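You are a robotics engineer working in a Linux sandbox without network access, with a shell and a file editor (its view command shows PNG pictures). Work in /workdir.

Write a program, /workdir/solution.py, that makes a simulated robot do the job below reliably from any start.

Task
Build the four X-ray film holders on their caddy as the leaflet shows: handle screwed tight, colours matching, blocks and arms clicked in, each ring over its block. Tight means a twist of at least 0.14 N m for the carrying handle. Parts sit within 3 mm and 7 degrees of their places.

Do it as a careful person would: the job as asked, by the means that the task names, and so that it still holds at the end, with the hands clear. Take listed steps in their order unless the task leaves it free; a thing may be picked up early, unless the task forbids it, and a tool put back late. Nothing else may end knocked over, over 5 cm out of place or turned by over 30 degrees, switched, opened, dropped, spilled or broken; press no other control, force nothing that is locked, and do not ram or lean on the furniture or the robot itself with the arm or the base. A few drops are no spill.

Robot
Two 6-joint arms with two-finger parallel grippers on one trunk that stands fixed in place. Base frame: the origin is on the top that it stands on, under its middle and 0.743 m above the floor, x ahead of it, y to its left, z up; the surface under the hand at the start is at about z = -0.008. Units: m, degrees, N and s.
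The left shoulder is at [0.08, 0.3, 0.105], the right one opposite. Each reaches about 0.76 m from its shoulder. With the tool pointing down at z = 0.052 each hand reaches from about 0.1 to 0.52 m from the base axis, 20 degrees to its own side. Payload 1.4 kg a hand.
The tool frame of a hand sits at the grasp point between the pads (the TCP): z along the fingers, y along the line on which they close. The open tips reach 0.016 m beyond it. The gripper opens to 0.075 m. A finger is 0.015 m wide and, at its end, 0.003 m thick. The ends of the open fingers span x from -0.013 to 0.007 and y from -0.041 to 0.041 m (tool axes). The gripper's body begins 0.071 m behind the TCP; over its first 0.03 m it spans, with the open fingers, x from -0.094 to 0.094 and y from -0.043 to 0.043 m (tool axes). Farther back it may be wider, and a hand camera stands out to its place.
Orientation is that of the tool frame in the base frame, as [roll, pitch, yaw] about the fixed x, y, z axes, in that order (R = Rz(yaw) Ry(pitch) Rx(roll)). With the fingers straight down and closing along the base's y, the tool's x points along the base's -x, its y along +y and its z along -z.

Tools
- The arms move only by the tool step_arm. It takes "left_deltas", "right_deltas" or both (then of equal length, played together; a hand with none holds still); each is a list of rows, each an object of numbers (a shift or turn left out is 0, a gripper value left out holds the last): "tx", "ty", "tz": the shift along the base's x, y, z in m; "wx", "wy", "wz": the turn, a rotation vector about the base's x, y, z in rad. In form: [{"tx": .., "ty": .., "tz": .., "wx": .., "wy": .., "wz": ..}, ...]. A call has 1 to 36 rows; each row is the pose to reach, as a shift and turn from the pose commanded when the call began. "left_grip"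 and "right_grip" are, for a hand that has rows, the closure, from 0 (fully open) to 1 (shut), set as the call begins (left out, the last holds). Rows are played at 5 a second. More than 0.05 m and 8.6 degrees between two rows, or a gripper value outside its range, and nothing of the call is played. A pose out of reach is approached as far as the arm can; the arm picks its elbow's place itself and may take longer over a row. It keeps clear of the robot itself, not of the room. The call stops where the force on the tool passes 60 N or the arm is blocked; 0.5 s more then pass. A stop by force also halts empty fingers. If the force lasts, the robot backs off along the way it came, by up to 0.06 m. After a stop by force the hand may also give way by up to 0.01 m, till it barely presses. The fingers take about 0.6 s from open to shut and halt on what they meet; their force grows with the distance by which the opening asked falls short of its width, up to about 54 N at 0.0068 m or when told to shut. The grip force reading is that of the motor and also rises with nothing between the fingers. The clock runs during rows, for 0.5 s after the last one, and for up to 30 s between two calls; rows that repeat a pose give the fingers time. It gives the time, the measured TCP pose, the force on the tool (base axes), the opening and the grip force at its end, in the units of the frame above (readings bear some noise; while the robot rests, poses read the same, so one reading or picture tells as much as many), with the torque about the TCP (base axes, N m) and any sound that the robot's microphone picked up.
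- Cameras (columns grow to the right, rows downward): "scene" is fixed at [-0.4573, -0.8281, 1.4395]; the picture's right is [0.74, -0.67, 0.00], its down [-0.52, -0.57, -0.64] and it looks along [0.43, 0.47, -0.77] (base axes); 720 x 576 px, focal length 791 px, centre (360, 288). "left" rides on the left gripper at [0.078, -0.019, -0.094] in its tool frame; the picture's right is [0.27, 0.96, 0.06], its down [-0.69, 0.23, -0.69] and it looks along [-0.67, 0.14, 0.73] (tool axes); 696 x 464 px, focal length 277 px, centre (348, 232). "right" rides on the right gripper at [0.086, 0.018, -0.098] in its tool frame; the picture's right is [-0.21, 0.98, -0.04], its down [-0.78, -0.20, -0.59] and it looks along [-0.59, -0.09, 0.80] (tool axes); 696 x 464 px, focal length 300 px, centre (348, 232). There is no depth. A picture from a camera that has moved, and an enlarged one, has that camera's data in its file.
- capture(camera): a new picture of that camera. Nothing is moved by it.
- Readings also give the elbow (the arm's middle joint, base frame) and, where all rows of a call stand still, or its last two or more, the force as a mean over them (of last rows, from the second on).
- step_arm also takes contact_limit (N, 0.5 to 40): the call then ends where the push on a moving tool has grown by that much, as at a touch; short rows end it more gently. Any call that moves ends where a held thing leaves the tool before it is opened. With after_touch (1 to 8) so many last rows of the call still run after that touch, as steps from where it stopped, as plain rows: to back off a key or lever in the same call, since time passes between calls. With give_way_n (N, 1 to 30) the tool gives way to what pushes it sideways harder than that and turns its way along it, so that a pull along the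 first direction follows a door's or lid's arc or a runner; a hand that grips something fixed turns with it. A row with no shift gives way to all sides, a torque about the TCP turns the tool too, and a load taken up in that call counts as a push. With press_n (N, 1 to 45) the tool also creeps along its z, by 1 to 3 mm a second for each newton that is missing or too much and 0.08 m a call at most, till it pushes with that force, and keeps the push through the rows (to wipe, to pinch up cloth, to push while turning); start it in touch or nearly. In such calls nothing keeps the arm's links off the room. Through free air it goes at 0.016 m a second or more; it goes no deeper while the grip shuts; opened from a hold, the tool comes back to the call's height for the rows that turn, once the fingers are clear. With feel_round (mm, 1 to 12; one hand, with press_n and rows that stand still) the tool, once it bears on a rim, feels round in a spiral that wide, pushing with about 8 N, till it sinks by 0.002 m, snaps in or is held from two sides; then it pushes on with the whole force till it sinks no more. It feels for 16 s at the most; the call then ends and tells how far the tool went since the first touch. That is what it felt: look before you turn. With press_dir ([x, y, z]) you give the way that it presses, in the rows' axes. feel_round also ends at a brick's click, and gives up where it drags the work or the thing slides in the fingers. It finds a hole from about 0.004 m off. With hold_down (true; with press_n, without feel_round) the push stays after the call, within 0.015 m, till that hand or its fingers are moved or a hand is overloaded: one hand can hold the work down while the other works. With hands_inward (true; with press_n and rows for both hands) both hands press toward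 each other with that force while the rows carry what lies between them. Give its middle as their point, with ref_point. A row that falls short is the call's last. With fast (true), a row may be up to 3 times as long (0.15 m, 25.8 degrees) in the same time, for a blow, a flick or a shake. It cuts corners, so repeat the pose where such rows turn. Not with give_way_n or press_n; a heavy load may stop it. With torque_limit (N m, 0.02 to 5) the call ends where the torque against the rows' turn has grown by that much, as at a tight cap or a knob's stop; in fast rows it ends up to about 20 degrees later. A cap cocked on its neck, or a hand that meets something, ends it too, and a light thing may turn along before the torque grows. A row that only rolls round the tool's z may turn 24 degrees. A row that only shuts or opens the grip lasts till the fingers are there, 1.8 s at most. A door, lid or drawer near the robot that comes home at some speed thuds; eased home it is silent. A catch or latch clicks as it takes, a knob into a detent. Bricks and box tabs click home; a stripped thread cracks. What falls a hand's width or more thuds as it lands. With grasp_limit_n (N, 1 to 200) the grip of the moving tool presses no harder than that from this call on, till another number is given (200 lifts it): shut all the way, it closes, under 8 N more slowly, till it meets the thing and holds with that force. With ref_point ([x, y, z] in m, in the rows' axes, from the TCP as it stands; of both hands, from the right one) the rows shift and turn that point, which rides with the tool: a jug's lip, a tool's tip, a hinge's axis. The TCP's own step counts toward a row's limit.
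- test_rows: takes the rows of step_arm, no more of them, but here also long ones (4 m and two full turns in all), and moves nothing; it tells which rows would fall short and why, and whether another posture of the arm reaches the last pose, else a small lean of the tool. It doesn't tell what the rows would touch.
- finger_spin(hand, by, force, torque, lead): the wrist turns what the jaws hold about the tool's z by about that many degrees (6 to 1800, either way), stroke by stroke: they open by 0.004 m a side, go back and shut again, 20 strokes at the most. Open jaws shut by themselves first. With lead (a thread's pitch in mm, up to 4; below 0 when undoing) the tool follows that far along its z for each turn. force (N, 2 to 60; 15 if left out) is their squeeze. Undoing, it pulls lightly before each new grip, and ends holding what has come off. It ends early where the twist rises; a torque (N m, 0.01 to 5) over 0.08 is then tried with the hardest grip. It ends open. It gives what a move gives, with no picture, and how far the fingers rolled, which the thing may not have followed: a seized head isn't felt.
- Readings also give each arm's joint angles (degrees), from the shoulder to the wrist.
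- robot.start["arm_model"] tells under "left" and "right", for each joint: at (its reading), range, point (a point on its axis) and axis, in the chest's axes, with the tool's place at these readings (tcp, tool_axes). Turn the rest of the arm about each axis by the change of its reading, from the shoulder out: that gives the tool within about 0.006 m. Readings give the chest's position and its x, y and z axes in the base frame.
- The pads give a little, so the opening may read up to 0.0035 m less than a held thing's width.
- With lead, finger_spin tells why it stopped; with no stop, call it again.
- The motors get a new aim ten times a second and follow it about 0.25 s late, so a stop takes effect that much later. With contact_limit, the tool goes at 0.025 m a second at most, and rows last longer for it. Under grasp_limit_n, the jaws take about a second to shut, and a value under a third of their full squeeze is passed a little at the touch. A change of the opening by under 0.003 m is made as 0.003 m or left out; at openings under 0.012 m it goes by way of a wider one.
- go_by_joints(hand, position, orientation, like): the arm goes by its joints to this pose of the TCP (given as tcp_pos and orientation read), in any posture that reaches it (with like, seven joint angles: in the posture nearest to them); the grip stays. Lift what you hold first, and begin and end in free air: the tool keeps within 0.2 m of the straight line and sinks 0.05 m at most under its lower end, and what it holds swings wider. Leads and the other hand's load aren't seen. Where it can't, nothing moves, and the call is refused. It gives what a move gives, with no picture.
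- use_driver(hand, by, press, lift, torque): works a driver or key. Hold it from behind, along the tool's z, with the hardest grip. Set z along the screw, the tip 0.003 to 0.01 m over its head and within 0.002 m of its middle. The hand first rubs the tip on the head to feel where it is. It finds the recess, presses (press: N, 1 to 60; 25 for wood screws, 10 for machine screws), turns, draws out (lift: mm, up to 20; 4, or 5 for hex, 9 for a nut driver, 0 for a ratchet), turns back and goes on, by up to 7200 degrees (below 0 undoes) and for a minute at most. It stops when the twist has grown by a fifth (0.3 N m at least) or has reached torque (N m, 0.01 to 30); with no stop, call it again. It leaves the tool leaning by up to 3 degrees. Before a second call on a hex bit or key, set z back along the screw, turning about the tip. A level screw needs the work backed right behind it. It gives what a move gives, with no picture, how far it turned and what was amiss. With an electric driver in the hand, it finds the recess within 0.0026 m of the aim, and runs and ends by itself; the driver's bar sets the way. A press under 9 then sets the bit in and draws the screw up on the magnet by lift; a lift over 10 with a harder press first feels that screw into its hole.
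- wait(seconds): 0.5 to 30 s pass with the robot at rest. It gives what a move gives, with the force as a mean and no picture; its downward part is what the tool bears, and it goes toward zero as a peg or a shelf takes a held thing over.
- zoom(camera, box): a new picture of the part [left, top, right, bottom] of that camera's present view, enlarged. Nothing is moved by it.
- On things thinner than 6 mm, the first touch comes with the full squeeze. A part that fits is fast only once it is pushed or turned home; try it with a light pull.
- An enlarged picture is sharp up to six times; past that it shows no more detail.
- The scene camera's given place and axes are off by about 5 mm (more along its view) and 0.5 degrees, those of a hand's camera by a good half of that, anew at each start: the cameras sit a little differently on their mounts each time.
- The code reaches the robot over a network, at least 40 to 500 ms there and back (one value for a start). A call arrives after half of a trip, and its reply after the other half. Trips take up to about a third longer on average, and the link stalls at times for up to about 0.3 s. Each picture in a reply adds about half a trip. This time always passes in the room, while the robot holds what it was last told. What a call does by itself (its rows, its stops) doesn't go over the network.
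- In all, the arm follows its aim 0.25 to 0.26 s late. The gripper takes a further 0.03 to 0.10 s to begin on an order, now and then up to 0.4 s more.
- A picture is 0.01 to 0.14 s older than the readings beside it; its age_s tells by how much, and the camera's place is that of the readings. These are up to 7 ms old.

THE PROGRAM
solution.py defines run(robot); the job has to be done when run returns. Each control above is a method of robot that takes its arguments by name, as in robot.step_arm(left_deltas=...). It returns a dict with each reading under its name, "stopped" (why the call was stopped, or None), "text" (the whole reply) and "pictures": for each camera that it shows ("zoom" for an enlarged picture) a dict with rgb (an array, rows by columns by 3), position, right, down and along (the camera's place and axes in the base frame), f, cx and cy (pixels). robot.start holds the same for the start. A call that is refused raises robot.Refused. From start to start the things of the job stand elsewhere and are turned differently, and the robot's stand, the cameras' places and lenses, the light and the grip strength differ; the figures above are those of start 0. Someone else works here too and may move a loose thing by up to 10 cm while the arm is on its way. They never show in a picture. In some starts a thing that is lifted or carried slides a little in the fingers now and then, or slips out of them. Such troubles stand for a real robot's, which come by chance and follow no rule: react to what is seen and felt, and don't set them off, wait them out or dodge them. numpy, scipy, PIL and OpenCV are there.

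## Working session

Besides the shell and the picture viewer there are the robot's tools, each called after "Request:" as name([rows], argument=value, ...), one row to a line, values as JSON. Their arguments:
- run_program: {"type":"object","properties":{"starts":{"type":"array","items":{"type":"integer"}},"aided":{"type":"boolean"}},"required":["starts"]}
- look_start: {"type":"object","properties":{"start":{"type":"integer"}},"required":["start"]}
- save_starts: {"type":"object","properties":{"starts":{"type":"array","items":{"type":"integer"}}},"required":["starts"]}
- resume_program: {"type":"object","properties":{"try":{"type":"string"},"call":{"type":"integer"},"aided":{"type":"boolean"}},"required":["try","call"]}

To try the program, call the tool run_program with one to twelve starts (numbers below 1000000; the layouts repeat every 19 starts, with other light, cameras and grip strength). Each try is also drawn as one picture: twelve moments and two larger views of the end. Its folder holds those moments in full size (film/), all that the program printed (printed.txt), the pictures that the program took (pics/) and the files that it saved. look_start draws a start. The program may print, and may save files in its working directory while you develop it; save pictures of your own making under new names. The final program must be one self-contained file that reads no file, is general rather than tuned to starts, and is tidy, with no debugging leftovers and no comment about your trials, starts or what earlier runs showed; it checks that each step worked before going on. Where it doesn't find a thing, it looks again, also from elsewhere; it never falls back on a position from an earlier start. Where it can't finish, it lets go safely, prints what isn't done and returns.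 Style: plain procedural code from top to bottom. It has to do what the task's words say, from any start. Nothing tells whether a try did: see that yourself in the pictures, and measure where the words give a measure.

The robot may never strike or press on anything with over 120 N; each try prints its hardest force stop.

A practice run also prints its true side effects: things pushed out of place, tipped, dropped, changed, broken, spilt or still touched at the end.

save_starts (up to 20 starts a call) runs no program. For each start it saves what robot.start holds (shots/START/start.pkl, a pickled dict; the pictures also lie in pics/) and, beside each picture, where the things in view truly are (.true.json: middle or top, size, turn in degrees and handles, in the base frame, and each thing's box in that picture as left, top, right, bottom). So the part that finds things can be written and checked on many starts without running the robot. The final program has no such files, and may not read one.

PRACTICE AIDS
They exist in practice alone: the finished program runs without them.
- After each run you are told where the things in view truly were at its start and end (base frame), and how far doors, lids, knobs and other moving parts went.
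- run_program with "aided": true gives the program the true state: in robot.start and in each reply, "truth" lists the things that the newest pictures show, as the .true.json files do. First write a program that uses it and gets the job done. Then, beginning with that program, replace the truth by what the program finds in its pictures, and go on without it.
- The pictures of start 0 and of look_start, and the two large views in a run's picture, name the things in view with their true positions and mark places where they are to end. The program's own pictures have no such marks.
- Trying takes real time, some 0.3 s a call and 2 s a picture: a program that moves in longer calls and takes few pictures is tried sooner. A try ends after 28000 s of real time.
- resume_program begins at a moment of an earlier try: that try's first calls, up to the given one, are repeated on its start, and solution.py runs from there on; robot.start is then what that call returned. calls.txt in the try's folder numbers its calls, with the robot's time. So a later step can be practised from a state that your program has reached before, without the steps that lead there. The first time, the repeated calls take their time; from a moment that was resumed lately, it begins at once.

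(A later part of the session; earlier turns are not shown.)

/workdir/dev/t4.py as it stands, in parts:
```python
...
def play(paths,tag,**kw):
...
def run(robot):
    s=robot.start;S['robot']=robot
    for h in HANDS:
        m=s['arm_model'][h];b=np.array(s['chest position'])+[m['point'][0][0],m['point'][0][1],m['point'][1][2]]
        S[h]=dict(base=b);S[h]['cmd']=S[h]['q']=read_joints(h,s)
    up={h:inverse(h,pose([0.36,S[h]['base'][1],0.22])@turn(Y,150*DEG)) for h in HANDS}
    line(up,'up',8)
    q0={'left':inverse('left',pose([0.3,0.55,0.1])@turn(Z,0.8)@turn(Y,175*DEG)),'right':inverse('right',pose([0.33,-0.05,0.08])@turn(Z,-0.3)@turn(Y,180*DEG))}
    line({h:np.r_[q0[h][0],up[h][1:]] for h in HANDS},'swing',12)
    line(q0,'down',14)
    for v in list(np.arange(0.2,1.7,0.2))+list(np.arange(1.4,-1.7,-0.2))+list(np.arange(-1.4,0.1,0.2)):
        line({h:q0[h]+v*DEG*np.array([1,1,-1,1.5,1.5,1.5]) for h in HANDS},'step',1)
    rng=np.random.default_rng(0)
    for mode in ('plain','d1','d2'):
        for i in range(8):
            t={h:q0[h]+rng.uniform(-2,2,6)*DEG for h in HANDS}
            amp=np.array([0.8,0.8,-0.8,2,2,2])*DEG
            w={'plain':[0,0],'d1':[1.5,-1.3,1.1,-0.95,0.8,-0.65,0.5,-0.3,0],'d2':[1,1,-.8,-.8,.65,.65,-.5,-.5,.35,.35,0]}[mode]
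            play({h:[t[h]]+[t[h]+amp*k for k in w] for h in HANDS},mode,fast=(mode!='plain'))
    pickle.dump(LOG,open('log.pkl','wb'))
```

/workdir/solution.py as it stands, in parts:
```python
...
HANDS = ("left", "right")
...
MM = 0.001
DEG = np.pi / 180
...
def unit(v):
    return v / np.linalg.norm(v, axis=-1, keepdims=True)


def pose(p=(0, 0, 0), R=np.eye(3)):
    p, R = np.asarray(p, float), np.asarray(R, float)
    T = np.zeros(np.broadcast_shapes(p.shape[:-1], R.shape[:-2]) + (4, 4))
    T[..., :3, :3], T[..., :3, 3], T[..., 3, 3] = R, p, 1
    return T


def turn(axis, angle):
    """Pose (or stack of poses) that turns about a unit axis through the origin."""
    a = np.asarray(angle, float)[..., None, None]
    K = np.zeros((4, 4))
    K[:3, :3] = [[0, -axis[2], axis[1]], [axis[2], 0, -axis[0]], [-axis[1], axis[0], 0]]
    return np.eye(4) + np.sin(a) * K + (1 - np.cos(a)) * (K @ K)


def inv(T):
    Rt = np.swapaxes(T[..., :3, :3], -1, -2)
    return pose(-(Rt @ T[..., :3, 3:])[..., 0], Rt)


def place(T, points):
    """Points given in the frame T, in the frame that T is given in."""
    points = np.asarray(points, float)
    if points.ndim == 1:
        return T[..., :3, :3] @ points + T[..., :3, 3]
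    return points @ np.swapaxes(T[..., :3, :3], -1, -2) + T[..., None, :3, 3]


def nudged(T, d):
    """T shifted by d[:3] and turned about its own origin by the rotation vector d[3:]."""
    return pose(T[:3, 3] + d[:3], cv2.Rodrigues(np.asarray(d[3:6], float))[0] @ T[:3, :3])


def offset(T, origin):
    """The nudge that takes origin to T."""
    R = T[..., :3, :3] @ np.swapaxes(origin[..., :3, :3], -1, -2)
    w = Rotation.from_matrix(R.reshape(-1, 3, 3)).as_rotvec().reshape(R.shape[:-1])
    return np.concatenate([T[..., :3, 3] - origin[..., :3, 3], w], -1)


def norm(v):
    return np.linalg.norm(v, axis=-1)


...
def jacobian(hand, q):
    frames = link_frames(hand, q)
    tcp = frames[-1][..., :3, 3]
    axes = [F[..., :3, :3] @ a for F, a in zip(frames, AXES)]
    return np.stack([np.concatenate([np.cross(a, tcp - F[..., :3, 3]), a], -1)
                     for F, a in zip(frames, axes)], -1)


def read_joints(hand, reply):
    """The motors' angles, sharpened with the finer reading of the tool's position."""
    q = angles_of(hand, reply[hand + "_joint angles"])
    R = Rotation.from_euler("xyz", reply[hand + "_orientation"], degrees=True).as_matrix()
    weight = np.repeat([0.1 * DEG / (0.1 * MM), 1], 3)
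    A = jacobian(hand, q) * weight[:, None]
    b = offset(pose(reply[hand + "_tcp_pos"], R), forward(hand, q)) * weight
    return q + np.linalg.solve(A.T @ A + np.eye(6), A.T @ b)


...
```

```bash
cd /workdir/dev; python3 -c "import matplotlib; print(matplotlib.__version__)"; cat > /tmp/a.py <<'EOF'
import pickle,glob,numpy as np
np.set_printoptions(precision=2,suppress=True,linewidth=200,sign=' ',floatmode='fixed')
fs=sorted(glob.glob('/workdir/runs/*/log.pkl'))[-2:]
for f in fs:
  L=pickle.load(open(f,'rb'))
  for h in ('left','right'):
    E=[e for e in L if e['h']==h]
    if f==fs[0] and h=='right':
      for e in E:
        if e['tag']=='step': print(np.degrees(e['cmd']-E[2]['cmd'])[0].round(1),np.degrees(e['q']-e['cmd']),e['J'].T@e['F'])
    for m in ('step','plain','d1','d2'):
        d=np.array([e['q']-e['cmd'] for e in E if e['tag']==m]);p=d@E[-1]['J'][:3].T*1000
        print(h,m,np.degrees(d.mean(0)),np.degrees(d.std(0)),np.degrees(np.ptp(d,axis=0))/2,p.std(0))
EOF
python3 /tmp/a.py
```

```text
left step [ 0.03  0.07  0.12  0.05 -0.01  0.02] [ 0.20  0.56  0.45  0.45  0.43  0.36] [ 0.34  0.86  0.67  0.65  0.66  0.58] [ 1.86  1.77  1.33]
left plain [-0.14  0.03 -0.29  0.11  0.03 -0.09] [ 0.21  0.53  0.54  0.36  0.42  0.37] [ 0.32  0.72  0.78  0.42  0.57  0.55] [ 2.25  2.81  4.27]
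left d1 [-0.02  0.25 -0.10  0.12 -0.03 -0.11] [ 0.08  0.23  0.24  0.15  0.07  0.10] [ 0.14  0.38  0.37  0.24  0.12  0.19] [ 0.61  0.77  1.63]
left d2 [-0.04  0.45 -0.21  0.34  0.10  0.12] [ 0.11  0.17  0.14  0.11  0.04  0.09] [ 0.15  0.32  0.23  0.17  0.08  0.13] [ 0.88  0.61  1.01]
0.2 [ 0.07 -0.68  0.60 -0.35 -0.31 -0.42] [ 0.19  0.76  1.69  1.06 -0.10 -0.22]
0.4 [ 0.00 -0.46  0.19 -0.03 -0.48 -0.20] [ 0.03  0.56  1.82  1.35 -0.21 -0.27]
0.6 [-0.24 -0.66  0.48 -0.23 -0.28 -0.13] [ 0.26  0.60  1.25  0.80 -0.03 -0.13]
0.8 [-0.28 -0.82  0.65 -0.57 -0.57 -0.14] [-0.28 -0.05  0.56  0.56 -0.21 -0.15]
1.0 [-0.27 -0.39  0.38 -0.16 -0.47 -0.29] [-0.36  0.19  0.71  0.56 -0.29 -0.16]
1.2 [-0.37 -0.45  0.44 -0.22 -0.21 -0.50] [-0.15  0.45  1.32  0.94 -0.25 -0.23]
1.4 [-0.30 -0.72  0.69 -0.52 -0.52 -0.52] [ 0.15  0.15  0.72  0.59 -0.05 -0.14]
1.6 [-0.38 -0.92  0.89 -0.63 -0.30 -0.31] [-0.27  0.27  0.52  0.32 -0.23 -0.12]
1.4 [-0.20 -0.62  0.49 -0.07 -0.03 -0.03] [ 0.38  0.85  1.59  0.95 -0.01 -0.16]
1.2 [-0.19 -0.41  0.25  0.06  0.30  0.29] [ 0.04 -0.08  0.42  0.46 -0.02 -0.07]
1.0 [-0.06 -0.22  0.06  0.34  0.28  0.20] [ 0.33  0.11  0.63  0.56  0.15 -0.01]
0.8 [ 0.24 -0.01 -0.14  0.24  0.34  0.21] [ 0.19 -0.03  0.62  0.64  0.12 -0.08]
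0.6 [ 0.17  0.10 -0.14  0.04  0.46  0.28] [-0.31 -0.51 -2.14 -1.72  0.10  0.31]
0.4 [ 0.13  0.33 -0.28  0.28  0.22  0.21] [ 0.22 -0.32 -0.52 -0.32  0.14  0.01]
0.2 [ 0.14  0.51 -0.19  0.12  0.29  0.46] [-0.39 -0.43 -1.83 -1.47  0.02  0.27]
0.0 [ 0.19  0.71 -0.38  0.42  0.47  0.09] [-0.22 -0.36 -1.12 -0.82  0.07  0.18]
-0.2 [ 0.32  0.73 -0.10  0.05  0.29  0.36] [-0.19 -0.52 -1.47 -1.06  0.11  0.21]
-0.4 [ 0.19  0.89 -0.34  0.34  0.62  0.34] [ 0.07  0.04 -0.09 -0.11  0.11  0.07]
-0.6 [ 0.20  0.86 -0.23  0.18  0.49  0.50] [ 0.43 -0.63 -1.77 -1.29  0.39  0.29]
-0.8 [ 0.21  0.76 -0.16  0.06  0.33  0.10] [ 0.04 -0.48 -1.97 -1.57  0.29  0.32]
-1.0 [ 0.17  0.66 -0.21  0.09  0.21  0.17] [-0.05 -0.57 -2.22 -1.75  0.17  0.28]
-1.2 [ 0.19  0.92 -0.48  0.42  0.49  0.30] [ 0.43 -0.84 -1.54 -0.90  0.38  0.26]
-1.4 [ 0.20  0.68 -0.12  0.18  0.38  0.39] [ 0.43 -0.15 -0.94 -0.78  0.26  0.20]
-1.6 [ 0.17  0.55 -0.02 -0.03  0.20  0.46] [-0.37 -0.63 -1.65 -1.14 -0.01  0.21]
-1.4 [-0.05  0.27  0.39 -0.33  0.08  0.15] [ 0.22 -0.39 -1.15 -0.84  0.18  0.17]
-1.2 [-0.00  0.06  0.60 -0.24 -0.27 -0.12] [-0.02  0.30  0.42  0.18 -0.07 -0.10]
-1.0 [-0.14 -0.13  0.78 -0.55 -0.20 -0.34] [-0.04  0.41  1.20  0.89 -0.12 -0.12]
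-0.8 [-0.28 -0.32  0.75 -0.45 -0.39 -0.10] [ 0.20  0.51  1.04  0.65 -0.03 -0.17]
-0.6 [-0.27 -0.51  0.76 -0.45 -0.38 -0.19] [ 0.26  0.76  2.17  1.55 -0.08 -0.25]
-0.4 [-0.09 -0.54  0.40 -0.21 -0.68 -0.10] [ 0.08  0.16  1.12  0.96 -0.13 -0.20]
-0.2 [-0.22 -0.58  0.59 -0.44 -0.51 -0.42] [-0.13  0.43  1.10  0.76 -0.19 -0.15]
0.0 [-0.30 -0.76  0.74 -0.44 -0.28 -0.10] [-0.00  0.77  1.64  1.02 -0.20 -0.23]
right step [-0.03 -0.04  0.23 -0.10 -0.01  0.02] [ 0.21  0.59  0.41  0.31  0.38  0.30] [ 0.35  0.92  0.68  0.52  0.65  0.51] [ 1.25  2.15  2.06]
right plain [-0.01  0.18  0.07 -0.13 -0.02  0.02] [ 0.25  0.70  0.34  0.30  0.38  0.28] [ 0.38  0.91  0.50  0.42  0.53  0.35] [ 2.15  1.68  3.03]
right d1 [-0.03  0.24  0.08 -0.12 -0.00 -0.07] [ 0.09  0.24  0.14  0.14  0.08  0.12] [ 0.12  0.38  0.21  0.23  0.11  0.17] [ 0.60  0.75  1.27]
right d2 [-0.06  0.08  0.16  0.18  0.20  0.21] [ 0.10  0.17  0.14  0.18  0.05  0.11] [ 0.17  0.23  0.20  0.32  0.10  0.19] [ 0.67  0.79  1.28]
left step [ 0.06  0.09  0.12 -0.01 -0.01  0.03] [ 0.25  0.74  0.67  0.49  0.43  0.37] [ 0.42  1.11  1.03  0.82  0.66  0.65] [ 1.78  2.43  1.39]
left plain [-0.13 -0.36  0.28 -0.05 -0.09 -0.17] [ 0.38  0.70  0.56  0.37  0.46  0.46] [ 0.52  1.07  0.98  0.52  0.62  0.62] [ 2.17  2.82  4.89]
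left d1 [ 0.05  0.10  0.10  0.04 -0.05 -0.03] [ 0.11  0.31  0.40  0.13  0.09  0.10] [ 0.19  0.58  0.65  0.21  0.14  0.16] [ 1.29  1.03  1.31]
left d2 [-0.00  0.31 -0.22  0.32  0.14  0.13] [ 0.17  0.20  0.26  0.27  0.10  0.14] [ 0.26  0.32  0.36  0.39  0.17  0.22] [ 0.76  0.87  1.38]
right step [-0.01  0.10  0.09  0.04  0.03 -0.04] [ 0.24  0.57  0.40  0.37  0.41  0.38] [ 0.42  0.81  0.75  0.72  0.62  0.56] [ 1.63  2.21  1.87]
right plain [ 0.08  0.02  0.22 -0.11 -0.00  0.05] [ 0.28  0.78  0.29  0.29  0.33  0.29] [ 0.46  0.94  0.46  0.45  0.52  0.41] [ 2.66  1.75  3.70]
right d1 [ 0.01  0.11  0.19  0.00 -0.08 -0.03] [ 0.16  0.18  0.43  0.29  0.09  0.12] [ 0.26  0.28  0.57  0.44  0.14  0.22] [ 0.93  1.21  1.86]
right d2 [-0.00  0.18  0.24  0.04  0.14  0.12] [ 0.13  0.26  0.17  0.19  0.09  0.17] [ 0.20  0.43  0.26  0.28  0.14  0.29] [ 1.10  0.73  1.30]Traceback (most recent call last):
  File "<string>", line 1, in <module>
    import matplotlib; print(matplotlib.__version__)
    ^^^^^^^^^^^^^^^^^
ModuleNotFoundError: No module named 'matplotlib'
```

```bash
cd /workdir/dev; python3 - <<'EOF'
s=open('t4.py').read()
a=s.index("    for v in list(np.arange(0.2");b=s.index("    pickle.dump")
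s=s[:a]+'''    rng=np.random.default_rng(0)
    for mode in ('c1','c2','c3','v1','v2'):
        for i in range(7):
            t={h:q0[h]+rng.uniform(-.3,.3,6)*DEG for h in HANDS}
            amp={h:np.array([1.5,-2.5,2.5,2.5,2.5,2.5])*DEG for h in HANDS}
            if mode[0]=='v': amp={h:np.linalg.solve(jacobian(h,t[h]),[0,0,0.018,0,0,0])+np.array([1.2,0,0,0,-2,2])*DEG for h in HANDS}
            w={'c1':[1,1,0],'c2':[1,1,.66,.33,0],'c3':[1,1,.7,.45,.3,.2,.1,0],'v1':[1,1,.66,.33,0],'v2':[1,1,.7,.45,.3,.2,.1,0]}[mode]
            play({h:[t[h]+amp[h]*k for k in w] for h in HANDS},mode)
'''+s[b:]
open('t4.py','w').write(s)
EOF
cat src/00* src/10* t4.py > ../solution.py
```

```text
(no output)
```

Request:
run_program(starts=[3], aided=true)

```text
start 3: the program ran to its end; ended at 76 s after 38 calls; force stops 0; side effects: none; picture: runs/010_start3/film.png
truly, at the start (base frame, m): blue aiming ring middle [0.351, 0.321, 0.007], turned -96.0 degrees; yellow aiming ring middle [0.399, -0.394, 0.007], turned 78.0 degrees; red aiming ring middle [0.132, 0.17, -0.001], turned 21.0 degrees; green aiming ring middle [0.251, -0.444, 0.004], turned -169.0 degrees; carrying handle middle [0.448, 0.112, 0.064], turned -46.0 degrees; blue bite block middle [0.175, 0.26, 0.004], turned -119.0 degrees; blue aiming arm middle [0.537, 0.318, 0.004], turned 69.0 degrees; yellow bite block middle [0.323, -0.29, 0.016], turned 144.0 degrees; yellow aiming arm middle [0.48, -0.337, 0.006], turned -30.0 degrees; red bite block middle [0.243, -0.275, 0.016], turned 90.0 degrees; red aiming arm middle [0.417, 0.239, 0.007], turned -106.0 degrees; green bite block middle [0.24, 0.07, 0.016], turned -166.0 degrees; green aiming arm middle [0.367, -0.295,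 0.006], turned 117.0 degrees; goods tray middle [0.332, -0.394, -0.119], turned -95.0 degrees; film holder work board middle [0.36, -0.045, 0.004], turned -95.0 degrees; holder caddy middle [0.362, -0.018, 0.013], turned -95.0 degrees
truly, at the end (base frame, m): blue aiming ring middle [0.351, 0.321, 0.007], turned -96.0 degrees; yellow aiming ring middle [0.399, -0.394, 0.007], turned 78.0 degrees; red aiming ring middle [0.132, 0.17, -0.001], turned 21.0 degrees; green aiming ring middle [0.251, -0.444, 0.004], turned -169.0 degrees; carrying handle middle [0.448, 0.112, 0.064], turned -46.0 degrees; blue bite block middle [0.175, 0.26, 0.004], turned -119.0 degrees; blue aiming arm middle [0.537, 0.318, 0.004], turned 69.0 degrees; yellow bite block middle [0.323, -0.29, 0.016], turned 144.0 degrees; yellow aiming arm middle [0.48, -0.337, 0.006], turned -30.0 degrees; red bite block middle [0.243, -0.275, 0.016], turned 90.0 degrees; red aiming arm middle [0.417, 0.239, 0.007], turned -106.0 degrees; green bite block middle [0.24, 0.07, 0.016], turned -166.0 degrees; green aiming arm middle [0.367, -0.295, 0.006], turned 117.0 degrees; holder caddy middle [0.362, -0.018, 0.013], turned -95.0 degrees; film holder work board middle [0.36, -0.045, 0.004], turned -95.0 degrees; leaflet middle [0.613, -0.069, 0.125], turned -95.0 degrees
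```

```bash
cd /workdir/dev; sed -i "s/('step','plain','d1','d2')/('c1','c2','c3','v1','v2')/; s/\[-2:\]/[-1:]/" /tmp/a.py; python3 /tmp/a.py
```

```text
left c1 [ 0.36 -0.94  0.66  0.40  0.46  0.26] [ 0.09  0.23  0.47  0.34  0.11  0.21] [ 0.11  0.32  0.60  0.49  0.17  0.34] [ 0.65  0.73  1.21]
left c2 [ 0.32 -0.54  0.41  0.47  0.43  0.29] [ 0.14  0.19  0.35  0.19  0.13  0.14] [ 0.22  0.31  0.60  0.34  0.21  0.22] [ 1.03  0.59  0.64]
left c3 [ 0.23 -0.47  0.36  0.49  0.44  0.38] [ 0.06  0.21  0.19  0.11  0.17  0.14] [ 0.10  0.34  0.31  0.17  0.24  0.20] [ 0.74  0.37  0.66]
left v1 [ 0.37 -0.16 -0.49  0.41 -0.42  0.44] [ 0.04  0.10  0.33  0.20  0.11  0.12] [ 0.07  0.19  0.43  0.31  0.15  0.15] [ 0.48  0.82  1.53]
left v2 [ 0.34 -0.24 -0.44  0.36 -0.49  0.34] [ 0.05  0.14  0.15  0.17  0.17  0.15] [ 0.08  0.26  0.25  0.22  0.26  0.22] [ 0.25  0.34  0.83]
right c1 [ 0.21 -0.83  0.50  0.58  0.26  0.27] [ 0.24  0.12  0.35  0.23  0.13  0.31] [ 0.40  0.17  0.48  0.30  0.19  0.47] [ 0.64  1.64  0.95]
right c2 [ 0.21 -0.74  0.66  0.33  0.42  0.39] [ 0.07  0.22  0.36  0.26  0.15  0.13] [ 0.09  0.33  0.62  0.38  0.22  0.17] [ 0.85  0.67  0.54]
right c3 [ 0.24 -0.52  0.45  0.44  0.46  0.36] [ 0.05  0.18  0.30  0.23  0.14  0.12] [ 0.08  0.32  0.53  0.35  0.21  0.19] [ 0.72  0.61  0.30]
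right v1 [ 0.31 -0.23 -0.78  0.52 -0.46  0.41] [ 0.09  0.14  0.27  0.19  0.13  0.14] [ 0.14  0.22  0.35  0.28  0.20  0.20] [ 0.47  0.46  1.05]
right v2 [ 0.28  0.06 -0.63  0.49 -0.43  0.44] [ 0.09  0.17  0.29  0.21  0.15  0.19] [ 0.14  0.26  0.45  0.29  0.20  0.28] [ 0.43  0.34  1.47]
```

```bash
cd /workdir/dev
cat > src/20_shape.py <<'EOF'
# ---------------------------------------------------------------- shapes

def box(xs, ys, zs, radius=0.0):
    """Corner points of a box, with its edges rounded by the radius."""
    corners = np.array(list(itertools.product(xs, ys, zs)), float)
    inward = np.sign(corners.mean(0) - corners) * radius * (2 - np.sqrt(2))
    return np.unique(np.concatenate([corners + inward * (1 - axis) for axis in (X, Y, Z)]), axis=0)


def lathe(profile, sides=24):
    """Points of a body of revolution about z, from (radius, z) pairs."""
    a = np.arange(sides) * 2 * np.pi / sides
    return np.concatenate([np.c_[r * np.cos(a), r * np.sin(a), np.full(sides, z)] for r, z in profile])


def shape(solids, scale, spacing=1.2 * MM):
    """A body made of convex solids, each (tone, points in mm): its faces and points along its edges."""
    planes, samples = [], []
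    for index, (_, points) in enumerate(solids):
        hull = ConvexHull(np.asarray(points, float))
        faces = hull.equations
        planes.append(faces[np.unique(faces.round(5) + 0.0, axis=0, return_index=True)[1]] * [1, 1, 1, scale * MM])
        for i, k in np.ndindex(hull.neighbors.shape):
            j = hull.neighbors[i, k]
            if i < j and faces[i, :3] @ faces[j, :3] < 0.9999:
                a, b = hull.points[np.delete(hull.simplices[i], k)] * scale * MM
                count = int(np.clip(round(norm(b - a) / spacing), 1, 40))
                samples += [np.r_[a + (b - a) * (n + 0.5) / count, unit(b - a), faces[i, :3], faces[j, :3], index]
                            for n in range(count)]
    samples = np.array(samples)
    corners = [np.asarray(points, float) * scale * MM for _, points in solids]
    low, high = np.array([c.min(0) for c in corners]), np.array([c.max(0) for c in corners])
    middle = (low.min(0) + high.max(0)) / 2
    return dict(tones=np.array([tone for tone, _ in solids]), corners=corners, points=np.concatenate(corners),
                planes=np.concatenate(planes), first=np.cumsum([0] + [len(p) for p in planes[:-1]]),
                at=samples[:, :3], along=samples[:, 3:6], normals=samples[:, 6:12].reshape(-1, 2, 3),
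                owner=samples[:, 12].astype(int), low=low, high=high, middle=middle,
                radius=norm(np.concatenate(corners) - middle).max())


def ray_entry(body, eye, targets, swell=0.0):
    """Where the rays from eye (0) to targets (1) enter each solid of the body; inf where they miss it."""
    normals = body["planes"][:, :3]
    height = normals @ eye + body["planes"][:, 3] - swell
    rate = (targets - eye) @ normals.T
    t = -height / np.where(np.abs(rate) < 1e-12, 1e-12, rate)
    enter = np.maximum.reduceat(np.where(rate <= -1e-12, t, 0), body["first"], axis=1)
    leave = np.minimum.reduceat(np.where(rate > -1e-12, t, np.inf), body["first"], axis=1)
    return np.where(enter < leave, enter, np.inf)


EOF
cat > src/30_vision.py <<'EOF'
# ---------------------------------------------------------------- pictures

HUES = {"red": 3, "yellow": 48, "green": 135, "blue": 218}


def prepared(shot, camera):
    """A picture with its camera's pose, brightness and colour coordinates."""
    rgb = cv2.GaussianBlur(shot["rgb"].astype(np.float32), (0, 0), 0.9)
    few = rgb[::6, ::6].reshape(-1, 3)
    plain = few[np.ptp(few, axis=1) < 0.35 * few.max(1)]
    if len(plain) > 100:
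        rgb *= (plain.mean() / plain.mean(0)) ** 0.7
    r, g, b = cv2.split(rgb)
    layers = cv2.merge([r - (g + b) / 2, (g - b) * 0.866, np.maximum(np.maximum(r, g), b), (r + g + b) / 3])
    return dict(layers=layers, camera=camera, f=shot["f"], centre=np.array([shot["cx"], shot["cy"]]) - 0.5,
                size=np.array(rgb.shape[1::-1]))


def colour_of(layers, hue):
    """Chroma along a hue, and the saturation of that hue alone."""
    c, s = np.cos(hue * DEG), np.sin(hue * DEG)
    chroma = layers[..., 0] * c + layers[..., 1] * s
    astray = np.abs(layers[..., 1] * c - layers[..., 0] * s)
    pure = chroma - 2.5 * np.maximum(astray - 0.3 * chroma, 0)
    return chroma, np.maximum(pure, 0) / (layers[..., 2] + 8)


def project(picture, points):
    """Pixels and depths of points."""
    local = place(inv(picture["camera"]), points)
    depth = np.maximum(local[..., 2], 1e-4)
    return local[..., :2] / depth[..., None] * picture["f"] + picture["centre"], depth


def in_frame(picture, pixels, border=0):
    return ((pixels >= border) & (pixels <= picture["size"] - 1 - border)).all(-1)


def sight_line(picture, pixels):
    flat = (np.asarray(pixels, float) - picture["centre"]) / picture["f"]
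    return unit(np.concatenate([flat, np.ones_like(flat[..., :1])], -1)) @ picture["camera"][:3, :3].T


def sample(image, pixels):
    pixels = pixels.astype(np.float32)
    return cv2.remap(image, pixels[..., 0], pixels[..., 1], cv2.INTER_LINEAR, borderMode=cv2.BORDER_REPLICATE)


def hidden(eye, points, screens, tones=None):
    """Which points lie behind one of the screens (body, pose, swell), or before one of their own tone."""
    covered = np.zeros(len(points), bool)
    rays = points - eye
    reach = norm(rays)
    for body, T, swell in screens:
        aside = norm(np.cross(rays, place(T, body["middle"]) - eye)) / reach
        near = np.flatnonzero(~covered & (aside < body["radius"] + 2 * swell))
        if len(near):
            back = inv(T)
            entry = ray_entry(body, place(back, eye), place(back, points[near]), swell)
            blocked = entry < (1 - (1.5 * MM + swell) / reach[near])[:, None]
            if tones is not None:
                blocked |= np.isfinite(entry) & (tones[near, None] == body["tones"])
            covered[near] = blocked.any(1)
    return covered


def outline(picture, body, T, screens, most=500):
    """The body's edge points that the picture shows: indices, outward directions, which are creases."""
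    eye = picture["camera"][:3, 3]
    rays = unit(body["at"] - place(inv(T), eye))
    facing = -np.einsum("nkc,nc->nk", body["normals"], rays)
    tones = body["tones"][body["owner"]]
    sharp = np.einsum("nc,nc->n", body["normals"][:, 0], body["normals"][:, 1]) < 0.3
    crease = (facing.min(1) > 0.15) & sharp & (tones == "steel")
    index = np.flatnonzero(((facing[:, 0] * facing[:, 1] < 0) | crease) & (tones != "unseen"))
    index = index[in_frame(picture, project(picture, place(T, body["at"][index]))[0], 3)]
    index = index[::len(index) // most + 1]
    outward = unit(np.cross(body["along"][index], rays[index]))
    outward *= np.where(np.einsum("nc,nc->n", outward, body["normals"][index].sum(1)) < 0, -1, 1)[:, None]
    beside = place(T, body["at"][index] + 0.4 * MM * outward)
    seen = ~hidden(eye, beside, [(body, T, 0.0)] + screens, np.where(crease[index], "", tones[index]))
    return index[seen], outward[seen], crease[index[seen]]


def edge_profiles(picture, body, T, screens, reach, coloured_only=False):
    """Along the normal of each visible edge point, how much the picture looks like that edge."""
    index, outward, crease = outline(picture, body, T, screens)
    tones = body["tones"][body["owner"][index]]
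    hue = np.array([HUES.get(tone, -1) for tone in tones], float)
    if coloured_only and (hue >= 0).sum() > 12:
        index, outward, crease, tones, hue = (a[hue >= 0] for a in (index, outward, crease, tones, hue))
    if len(index) < 6:
        return None
    points = body["at"][index]
    pixels, depth = project(picture, place(T, points))
    tangent = project(picture, place(T, points + 1e-4 * body["along"][index]))[0] - pixels
    normal = unit(tangent[:, ::-1] * [1, -1] + 1e-12)
    away = project(picture, place(T, points + 1e-4 * outward))[0] - pixels
    normal *= np.where((normal * away).sum(1) < 0, -1, 1)[:, None]
    grain = np.median(depth) / picture["f"]
    half = int(np.clip(reach / grain, 3, 70))
    steps = np.arange(-half - 3, half + 4)
    strip = pixels[:, None] + steps[:, None] * normal[:, None]
    sideways = normal[:, None, ::-1] * [1.5, -1.5]
    layers = sum(sample(picture["layers"], strip + k * sideways) for k in (-1, 0, 1)) / 3
    chroma, purity = colour_of(layers, hue[:, None])
    chroma_drop = np.maximum(chroma[:, 2:-4] - chroma[:, 4:-2], 0)
    inner, outer = purity[:, :-6], purity[:, 6:]
    border = np.clip((inner - outer - 0.08) / 0.25, 0, 1) * np.clip((inner - 0.15) / 0.15, 0, 1)
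    change = layers[:, 2:-4] - layers[:, 4:-2]
    contrast = np.where((tones == "white")[:, None], np.maximum(change[..., 3], 0),
                        norm(change * [0.5, 0.5, 0, 1]))
    slope = np.where(hue[:, None] >= 0, chroma_drop, contrast)
    strength = np.where(hue[:, None] >= 0, border * slope / (slope + 6), slope ** 2 / (slope ** 2 + 25))
    before, here, after = slope[:, :-2], slope[:, 1:-1], slope[:, 2:]
    peak = (here >= before) & (here > after)
    where = steps[4:-4] + 0.5 * (after - before) / np.where(peak, 2 * here - before - after, np.inf)
    return dict(picture=picture, points=points, pixels=pixels, normal=normal, where=where, grain=grain, half=half,
                strength=strength[:, 1:-1] * peak, tones=tones, crease=crease, owner=body["owner"][index])


def edge_errors(edges, T, width):
    """Each edge point's distance in pixels from its likeliest edge, its weight, and its slopes by a nudge."""
    picture = edges["picture"]
    points = place(T, edges["points"])
    pixels, depth = project(picture, points)
    gaps = edges["where"] - ((pixels - edges["pixels"]) * edges["normal"]).sum(1)[:, None]
    merit = edges["strength"] / (1 + (gaps / width) ** 2) ** 2
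    best = (np.arange(len(gaps)), merit.argmax(1))
    lean = -((pixels - picture["centre"]) * edges["normal"]).sum(1)
    slope = np.c_[edges["normal"] * picture["f"], lean] / depth[:, None] @ picture["camera"][:3, :3].T
    return gaps[best], merit[best], np.c_[slope, np.cross(points - T[:3, 3], slope)]


def fit(views, body, T, reach, doubt, prior=None):
    """Moves a body until its edges lie on those in the views, each a picture and its screens.

    doubt gives how far the pose may lie from the prior, as six nudges. Returns the pose, the
    share of the outline that was found, and the information that the pictures hold on the pose."""
    prior = T if prior is None else prior
    stiffness = np.diag(1 / np.asarray(doubt, float) ** 2)
    reaches = [reach]
    while reaches[-1] > 1.0 * MM:
        reaches.append(reaches[-1] * 0.6)
    for reach in reaches + [reaches[-1]]:
        found = [edge_profiles(picture, body, T, screens, reach, reach > 2.5 * MM) for picture, screens in views]
        found = [edges for edges in found if edges]
        if not found:
            return T, 0.0, np.zeros((6, 6))
        for narrowing in (1.0, 0.7, 0.5, 0.35):
            information, pull = np.zeros((6, 6)), np.zeros(6)
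            for edges in found:
                width = max(edges["half"] * narrowing, 1.3)
                gap, weight, slope = edge_errors(edges, T, width)
                weight = weight / (1.5 + 0.5 * width) ** 2
                information += slope.T @ (slope * weight[:, None])
                pull += slope.T @ (gap * weight)
            T = nudged(T, np.linalg.solve(information + stiffness, pull - stiffness @ offset(T, prior)))
    hits = []
    for edges in found:
        gap, weight, _ = edge_errors(edges, T, max(2.0, 0.5 * MM / edges["grain"]))
        hits.append(weight[~edges["crease"]] > 0.15)
    return T, np.concatenate(hits).mean(), information


EOF
cat > dv.py <<'EOF'
import glob,json,pickle,time,sys,os
for f in sorted(glob.glob('/workdir/dev/src/*.py')): exec(compile(open(f).read(),f,'exec'))
np.set_printoptions(precision=2,suppress=True,linewidth=200)
def load_png(f):
    j=json.load(open(f[:-4]+'.json'));j['rgb']=cv2.imread(f)[:,:,::-1].copy();return shot_pic(j)
def shot_pic(j,T=None):
    if T is None:
        R=Rotation.from_matrix(np.array([j['right'],j['down'],j['along']]).T).as_matrix();T=pose(j['position'],R)
    p=prepared(j,T);p['rgb']=j['rgb'];return p
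def draw(pic,items,screens=[],im=None):
    im=pic['rgb'][:,:,::-1].copy() if im is None else im
    for body,T in items:
        i,o,c=outline(pic,body,T,screens,2000)
        for u in project(pic,place(T,body['at'][i]))[0]: cv2.circle(im,(int(u[0]*8),int(u[1]*8)),8,(255,0,255),-1,cv2.LINE_AA,3)
    return im
def mont(ims,cols,out='/tmp/m.png',sc=1.0):
    ims=[cv2.resize(i,None,fx=sc,fy=sc,interpolation=cv2.INTER_AREA) for i in ims]
    H=max(i.shape[0] for i in ims);W=max(i.shape[1] for i in ims);rows=(len(ims)+cols-1)//cols
    M=np.zeros((rows*H,cols*W,3),np.uint8)
    for k,im in enumerate(ims): M[k//cols*H:k//cols*H+im.shape[0],k%cols*W:k%cols*W+im.shape[1]]=im
    cv2.imwrite(out,M)
def label(im,t):
    cv2.putText(im,t,(4,16),0,0.55,(0,0,0),3,cv2.LINE_AA);cv2.putText(im,t,(4,16),0,0.55,(0,255,255),1,cv2.LINE_AA);return im
def truth(start):
    d={}
    for c in ('scene','left','right'):
        for t in json.load(open(f'/workdir/shots/{start}/pics/000_{c}.true.json'))['things']: d[t['name']]=t
    return d
def fit_dims(build,par,free,obs,rounds=5,reach=1.2e-3,soft=3.0):
    """obs: list of dict(key,views,T,scale); build(par,key)->solids. Edge points follow the two nearest collinear corners."""
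    for it in range(rounds):
        n=len(free);Hs=np.eye(n)/soft**2;gs=np.zeros(n);res=[];cache={}
        for o in obs:
            k=(o['key'],o['scale'])
            if k not in cache:
                sol=build(par,o['key']);b=shape(sol,o['scale'])
                dc=np.array([(np.concatenate([np.asarray(p,float) for _,p in build({**par,f:par[f]+1e-3},o['key'])])*o['scale']*MM-b['points'])/1e-3 for f in free])
                D={};st=np.cumsum([0]+[len(c) for c in b['corners']])
                for P,t,w in zip(b['at'],b['along'],b['owner']):
                    c=b['corners'][w]-P;al=c@t;on=norm(np.cross(c,t))<1e-6
                    ia=np.argmin(np.where(on&(al>0),al,9));ib=np.argmin(np.where(on&(al<0),-al,9));u=-al[ib]/(al[ia]-al[ib])
                    D[P.tobytes()]=dc[:,st[w]+ia]*u+dc[:,st[w]+ib]*(1-u)
                cache[k]=b,D
            b,D=cache[k];o['body']=b
            doubt=o.get('doubt',[.02]*3+[.3]*3)
            o['T'],o['q'],_=fit(o['views'],b,o['T'],reach*(2 if it<2 else 1),doubt,o.get('prior'))
            A=[];r=[];W=[]
            for pic,scr in o['views']:
                e=edge_profiles(pic,b,o['T'],scr,reach*(2.5 if it<2 else 1))
                if not e: continue
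                gap,w,sl=edge_errors(e,o['T'],max(1.5,e['half']*(0.6 if it<rounds-2 else 0.3)))
                d=np.array([D[P.tobytes()] for P in e['points']])
                A.append(np.c_[sl,np.einsum('nc,nkc->nk',sl[:,:3]@o['T'][:3,:3],d)]);r.append(gap);W.append(w)
            A=np.concatenate(A);r=np.concatenate(r);W=np.concatenate(W);res.append(np.sqrt((W*r*r).sum()/W.sum()))
            H=A.T@(A*W[:,None]);g=A.T@(r*W);K=np.diag(1/np.array(doubt)**2);H[:6,:6]+=K
            if 'prior' in o: g[:6]-=K@offset(o['T'],o['prior'])
            Hi=np.linalg.inv(H[:6,:6]);Hs+=H[6:,6:]-H[6:,:6]@Hi@H[:6,6:];gs+=g[6:]-H[6:,:6]@Hi@g[:6]
        d=np.linalg.solve(Hs,gs)
        for f,x in zip(free,d): par[f]+=x
    sd=np.sqrt(np.diag(np.linalg.inv(Hs)))
    print(' '.join('%s=%.2f(%.2f)'%(f,par[f],s) for f,s in zip(free,sd)));print('rms',np.array(res),'q',np.array([o['q'] for o in obs]))
def centre_on(pic,body,T,col):
    m=colour_of(pic['layers'],HUES[col])[1]>0.4
    n,l,st,ce=cv2.connectedComponentsWithStats(m.astype(np.uint8));i=1+np.argmax(st[1:,4])
    pts=np.concatenate([c for c,t in zip(body['corners'],body['tones']) if t==col][:1 if 'steel' in body['tones'] else 99])
    u,d=project(pic,place(T,pts));a=sight_line(pic,(u.min(0)+u.max(0))/2);b=sight_line(pic,st[i,:2]+st[i,2:4]/2)
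    C=pic['camera'];return nudged(C,np.r_[0,0,0,np.cross(a,b)])@inv(C)@T
EOF
cat > dims1.py <<'EOF'
exec(open('/workdir/dev/dv.py').read())
BASE={'blue':(40,26),'yellow':(32,42),'red':(36,46),'green':(42,34)}
def build(p,key):
    col,kind=key.split()
    if kind=='block':
        a,b=p[col+'a']/2,p[col+'b']/2;o=p[col+'o']
        return [(col,box((-a,a),(-b,b),(0,p['bt']))),(col,box((o-p['px']/2,o+p['px']/2),(-p['py']/2,p['py']/2),(1,p['bh'])))]
    if kind=='ring':
        c=-p['rc'];s=[];n=32
        for i in range(n):
            s.append((col,[(c+r*np.cos(a),r*np.sin(a),z) for r in (p['ri'],p['ro']) for a in (2*np.pi*i/n,2*np.pi*(i+1)/n) for z in (0,p['rh'])]))
        k=p['boss']/2
        return s+[(col,box((-k,k),(-k,k),(0,p['bossh']))),(col,box((c+p['ro']-2,-k+1),(-p['neck']/2,p['neck']/2),(0,p['neckh'])))]
    w=p['w']/2;cx=p['cx']/2;cy=p['cy']/2;L=p['L'];k=p['col']/2;pw=p['pw']/2;t=p['tipw']/2;t2=p['ptipw']/2
    return [(col,box((-cx,cx),(-cy,cy),(0,p['ch']),p['cr'])),(col,box((L-k,L+k),(-k,k),(p['c0'],p['c1']),p['kr'])),
      ('steel',box((cx-1,L),(-w,w),(p['b0'],p['b1']))),
      ('steel',np.r_[box((L-w,L+w),(-w,w),(p['b0'],p['top']-p['tipl'])),box((L-t,L+t),(-t,t),(p['top'],))]),
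      ('steel',np.r_[box((-pw,pw),(-pw,pw),(1,-p['peg']+p['ptipl'])),box((-t2,t2),(-t2,t2),(-p['peg'],))])]
par=dict(bt=4,px=13,py=18,bh=32,rc=46,ri=28,ro=34,rh=5,boss=13,bossh=14,neck=10,neckh=5,w=5,cx=14,cy=16,ch=16,cr=1.5,L=38,col=11,c0=50,c1=54,kr=1,b0=0,b1=5,top=96,tipl=3,tipw=2,pw=5,peg=12,ptipl=3,ptipw=2)
for c in BASE: par.update({c+'a':BASE[c][0],c+'b':BASE[c][1],c+'o':7})
Tr=truth(0);s=0.775/0.8;obs=[]
for n,key in ((4,'yellow block'),(8,'yellow block'),(12,'yellow block'),(45,'red block'),(49,'red block'),(54,'blue block'),(18,'yellow ring'),(22,'yellow ring'),(28,'red arm'),(33,'red arm')):
    col,kind=key.split();pic=load_png('/workdir/runs/005_start0/pics/%03d_zoom.png'%n);b=shape(build(par,key),s)
    t=Tr[col+{'block':' bite block','ring':' aiming ring','arm':' aiming arm'}[kind]];best=None
    for roll in ((90,-90) if t['tilt']>45 else (0,)):
      for yaw in (range(0,360,20) if t['tilt']>45 else (t['yaw'],t['yaw']+180)):
        T=pose(t['centre'])@turn(Z,yaw*DEG)@turn(X,roll*DEG)@pose(-b['middle'])
        T,q,_=fit([(pic,[])],b,centre_on(pic,b,T,col),0.008,[.01]*3+[.15]*3)
        e=edge_profiles(pic,b,T,[],0.003,True)
        if e: q=(edge_errors(e,T,10)[1]).sum()/(len(e['points'])+30)
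        if best is None or q>best[1]: best=T,q
    views=[(pic,[])]
    if kind=='arm': views.append((load_png('/workdir/runs/005_start0/pics/%03d_zoom.png'%(n+1)),[]))
    obs.append(dict(key=key,views=views,T=best[0],scale=s))
fit_dims(build,par,['bt','px','py','bh','yellowo','redo','blueo','yellowa','reda'],obs[:6],7)
fit_dims(build,par,['rc','ri','rh','boss','bossh','neck','neckh'],obs[6:8],7)
fit_dims(build,par,['w','cx','cy','ch','cr','L','col','c0','c1','kr','b0','b1','tipl','tipw','pw','peg','ptipl','ptipw'],obs[8:],9)
mont([draw(o['views'][0][0],[(o['body'],o['T'])]) for o in [obs[i] for i in (0,4,5,6,8,9)]],3,sc=0.9)
EOF
time python3 dims1.py
```

```text
bt=3.98(0.13) px=13.34(0.10) py=19.91(0.06) bh=31.82(0.12) yellowo=9.47(0.06) redo=7.17(0.18) blueo=8.81(0.08) yellowa=31.99(0.03) reda=35.85(0.09)
rms [0.44 0.4  0.36 0.53 0.07 0.49] q [0.99 1.   1.   1.   1.   0.89]
rc=46.66(0.07) ri=27.82(0.03) rh=4.49(0.13) boss=13.63(0.06) bossh=13.79(0.24) neck=12.00(0.21) neckh=5.25(0.46)
rms [0.42 0.43] q [0.98 1.  ]
w=5.41(0.17) cx=14.85(0.48) cy=16.90(0.66) ch=16.76(0.55) cr=1.50(0.26) L=40.30(1.28) col=11.58(0.38) c0=47.85(1.52) c1=52.90(1.68) kr=0.97(0.15) b0=0.10(0.15) b1=4.93(0.21) tipl=3.00(3.00) tipw=2.00(3.00) pw=5.50(0.31) peg=10.95(0.40) ptipl=2.39(3.00) ptipw=5.42(0.25)
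rms [0.37 0.38] q [0.95 0.69]
real	0m5.463s
user	0m5.334s
sys	0m0.446s
```

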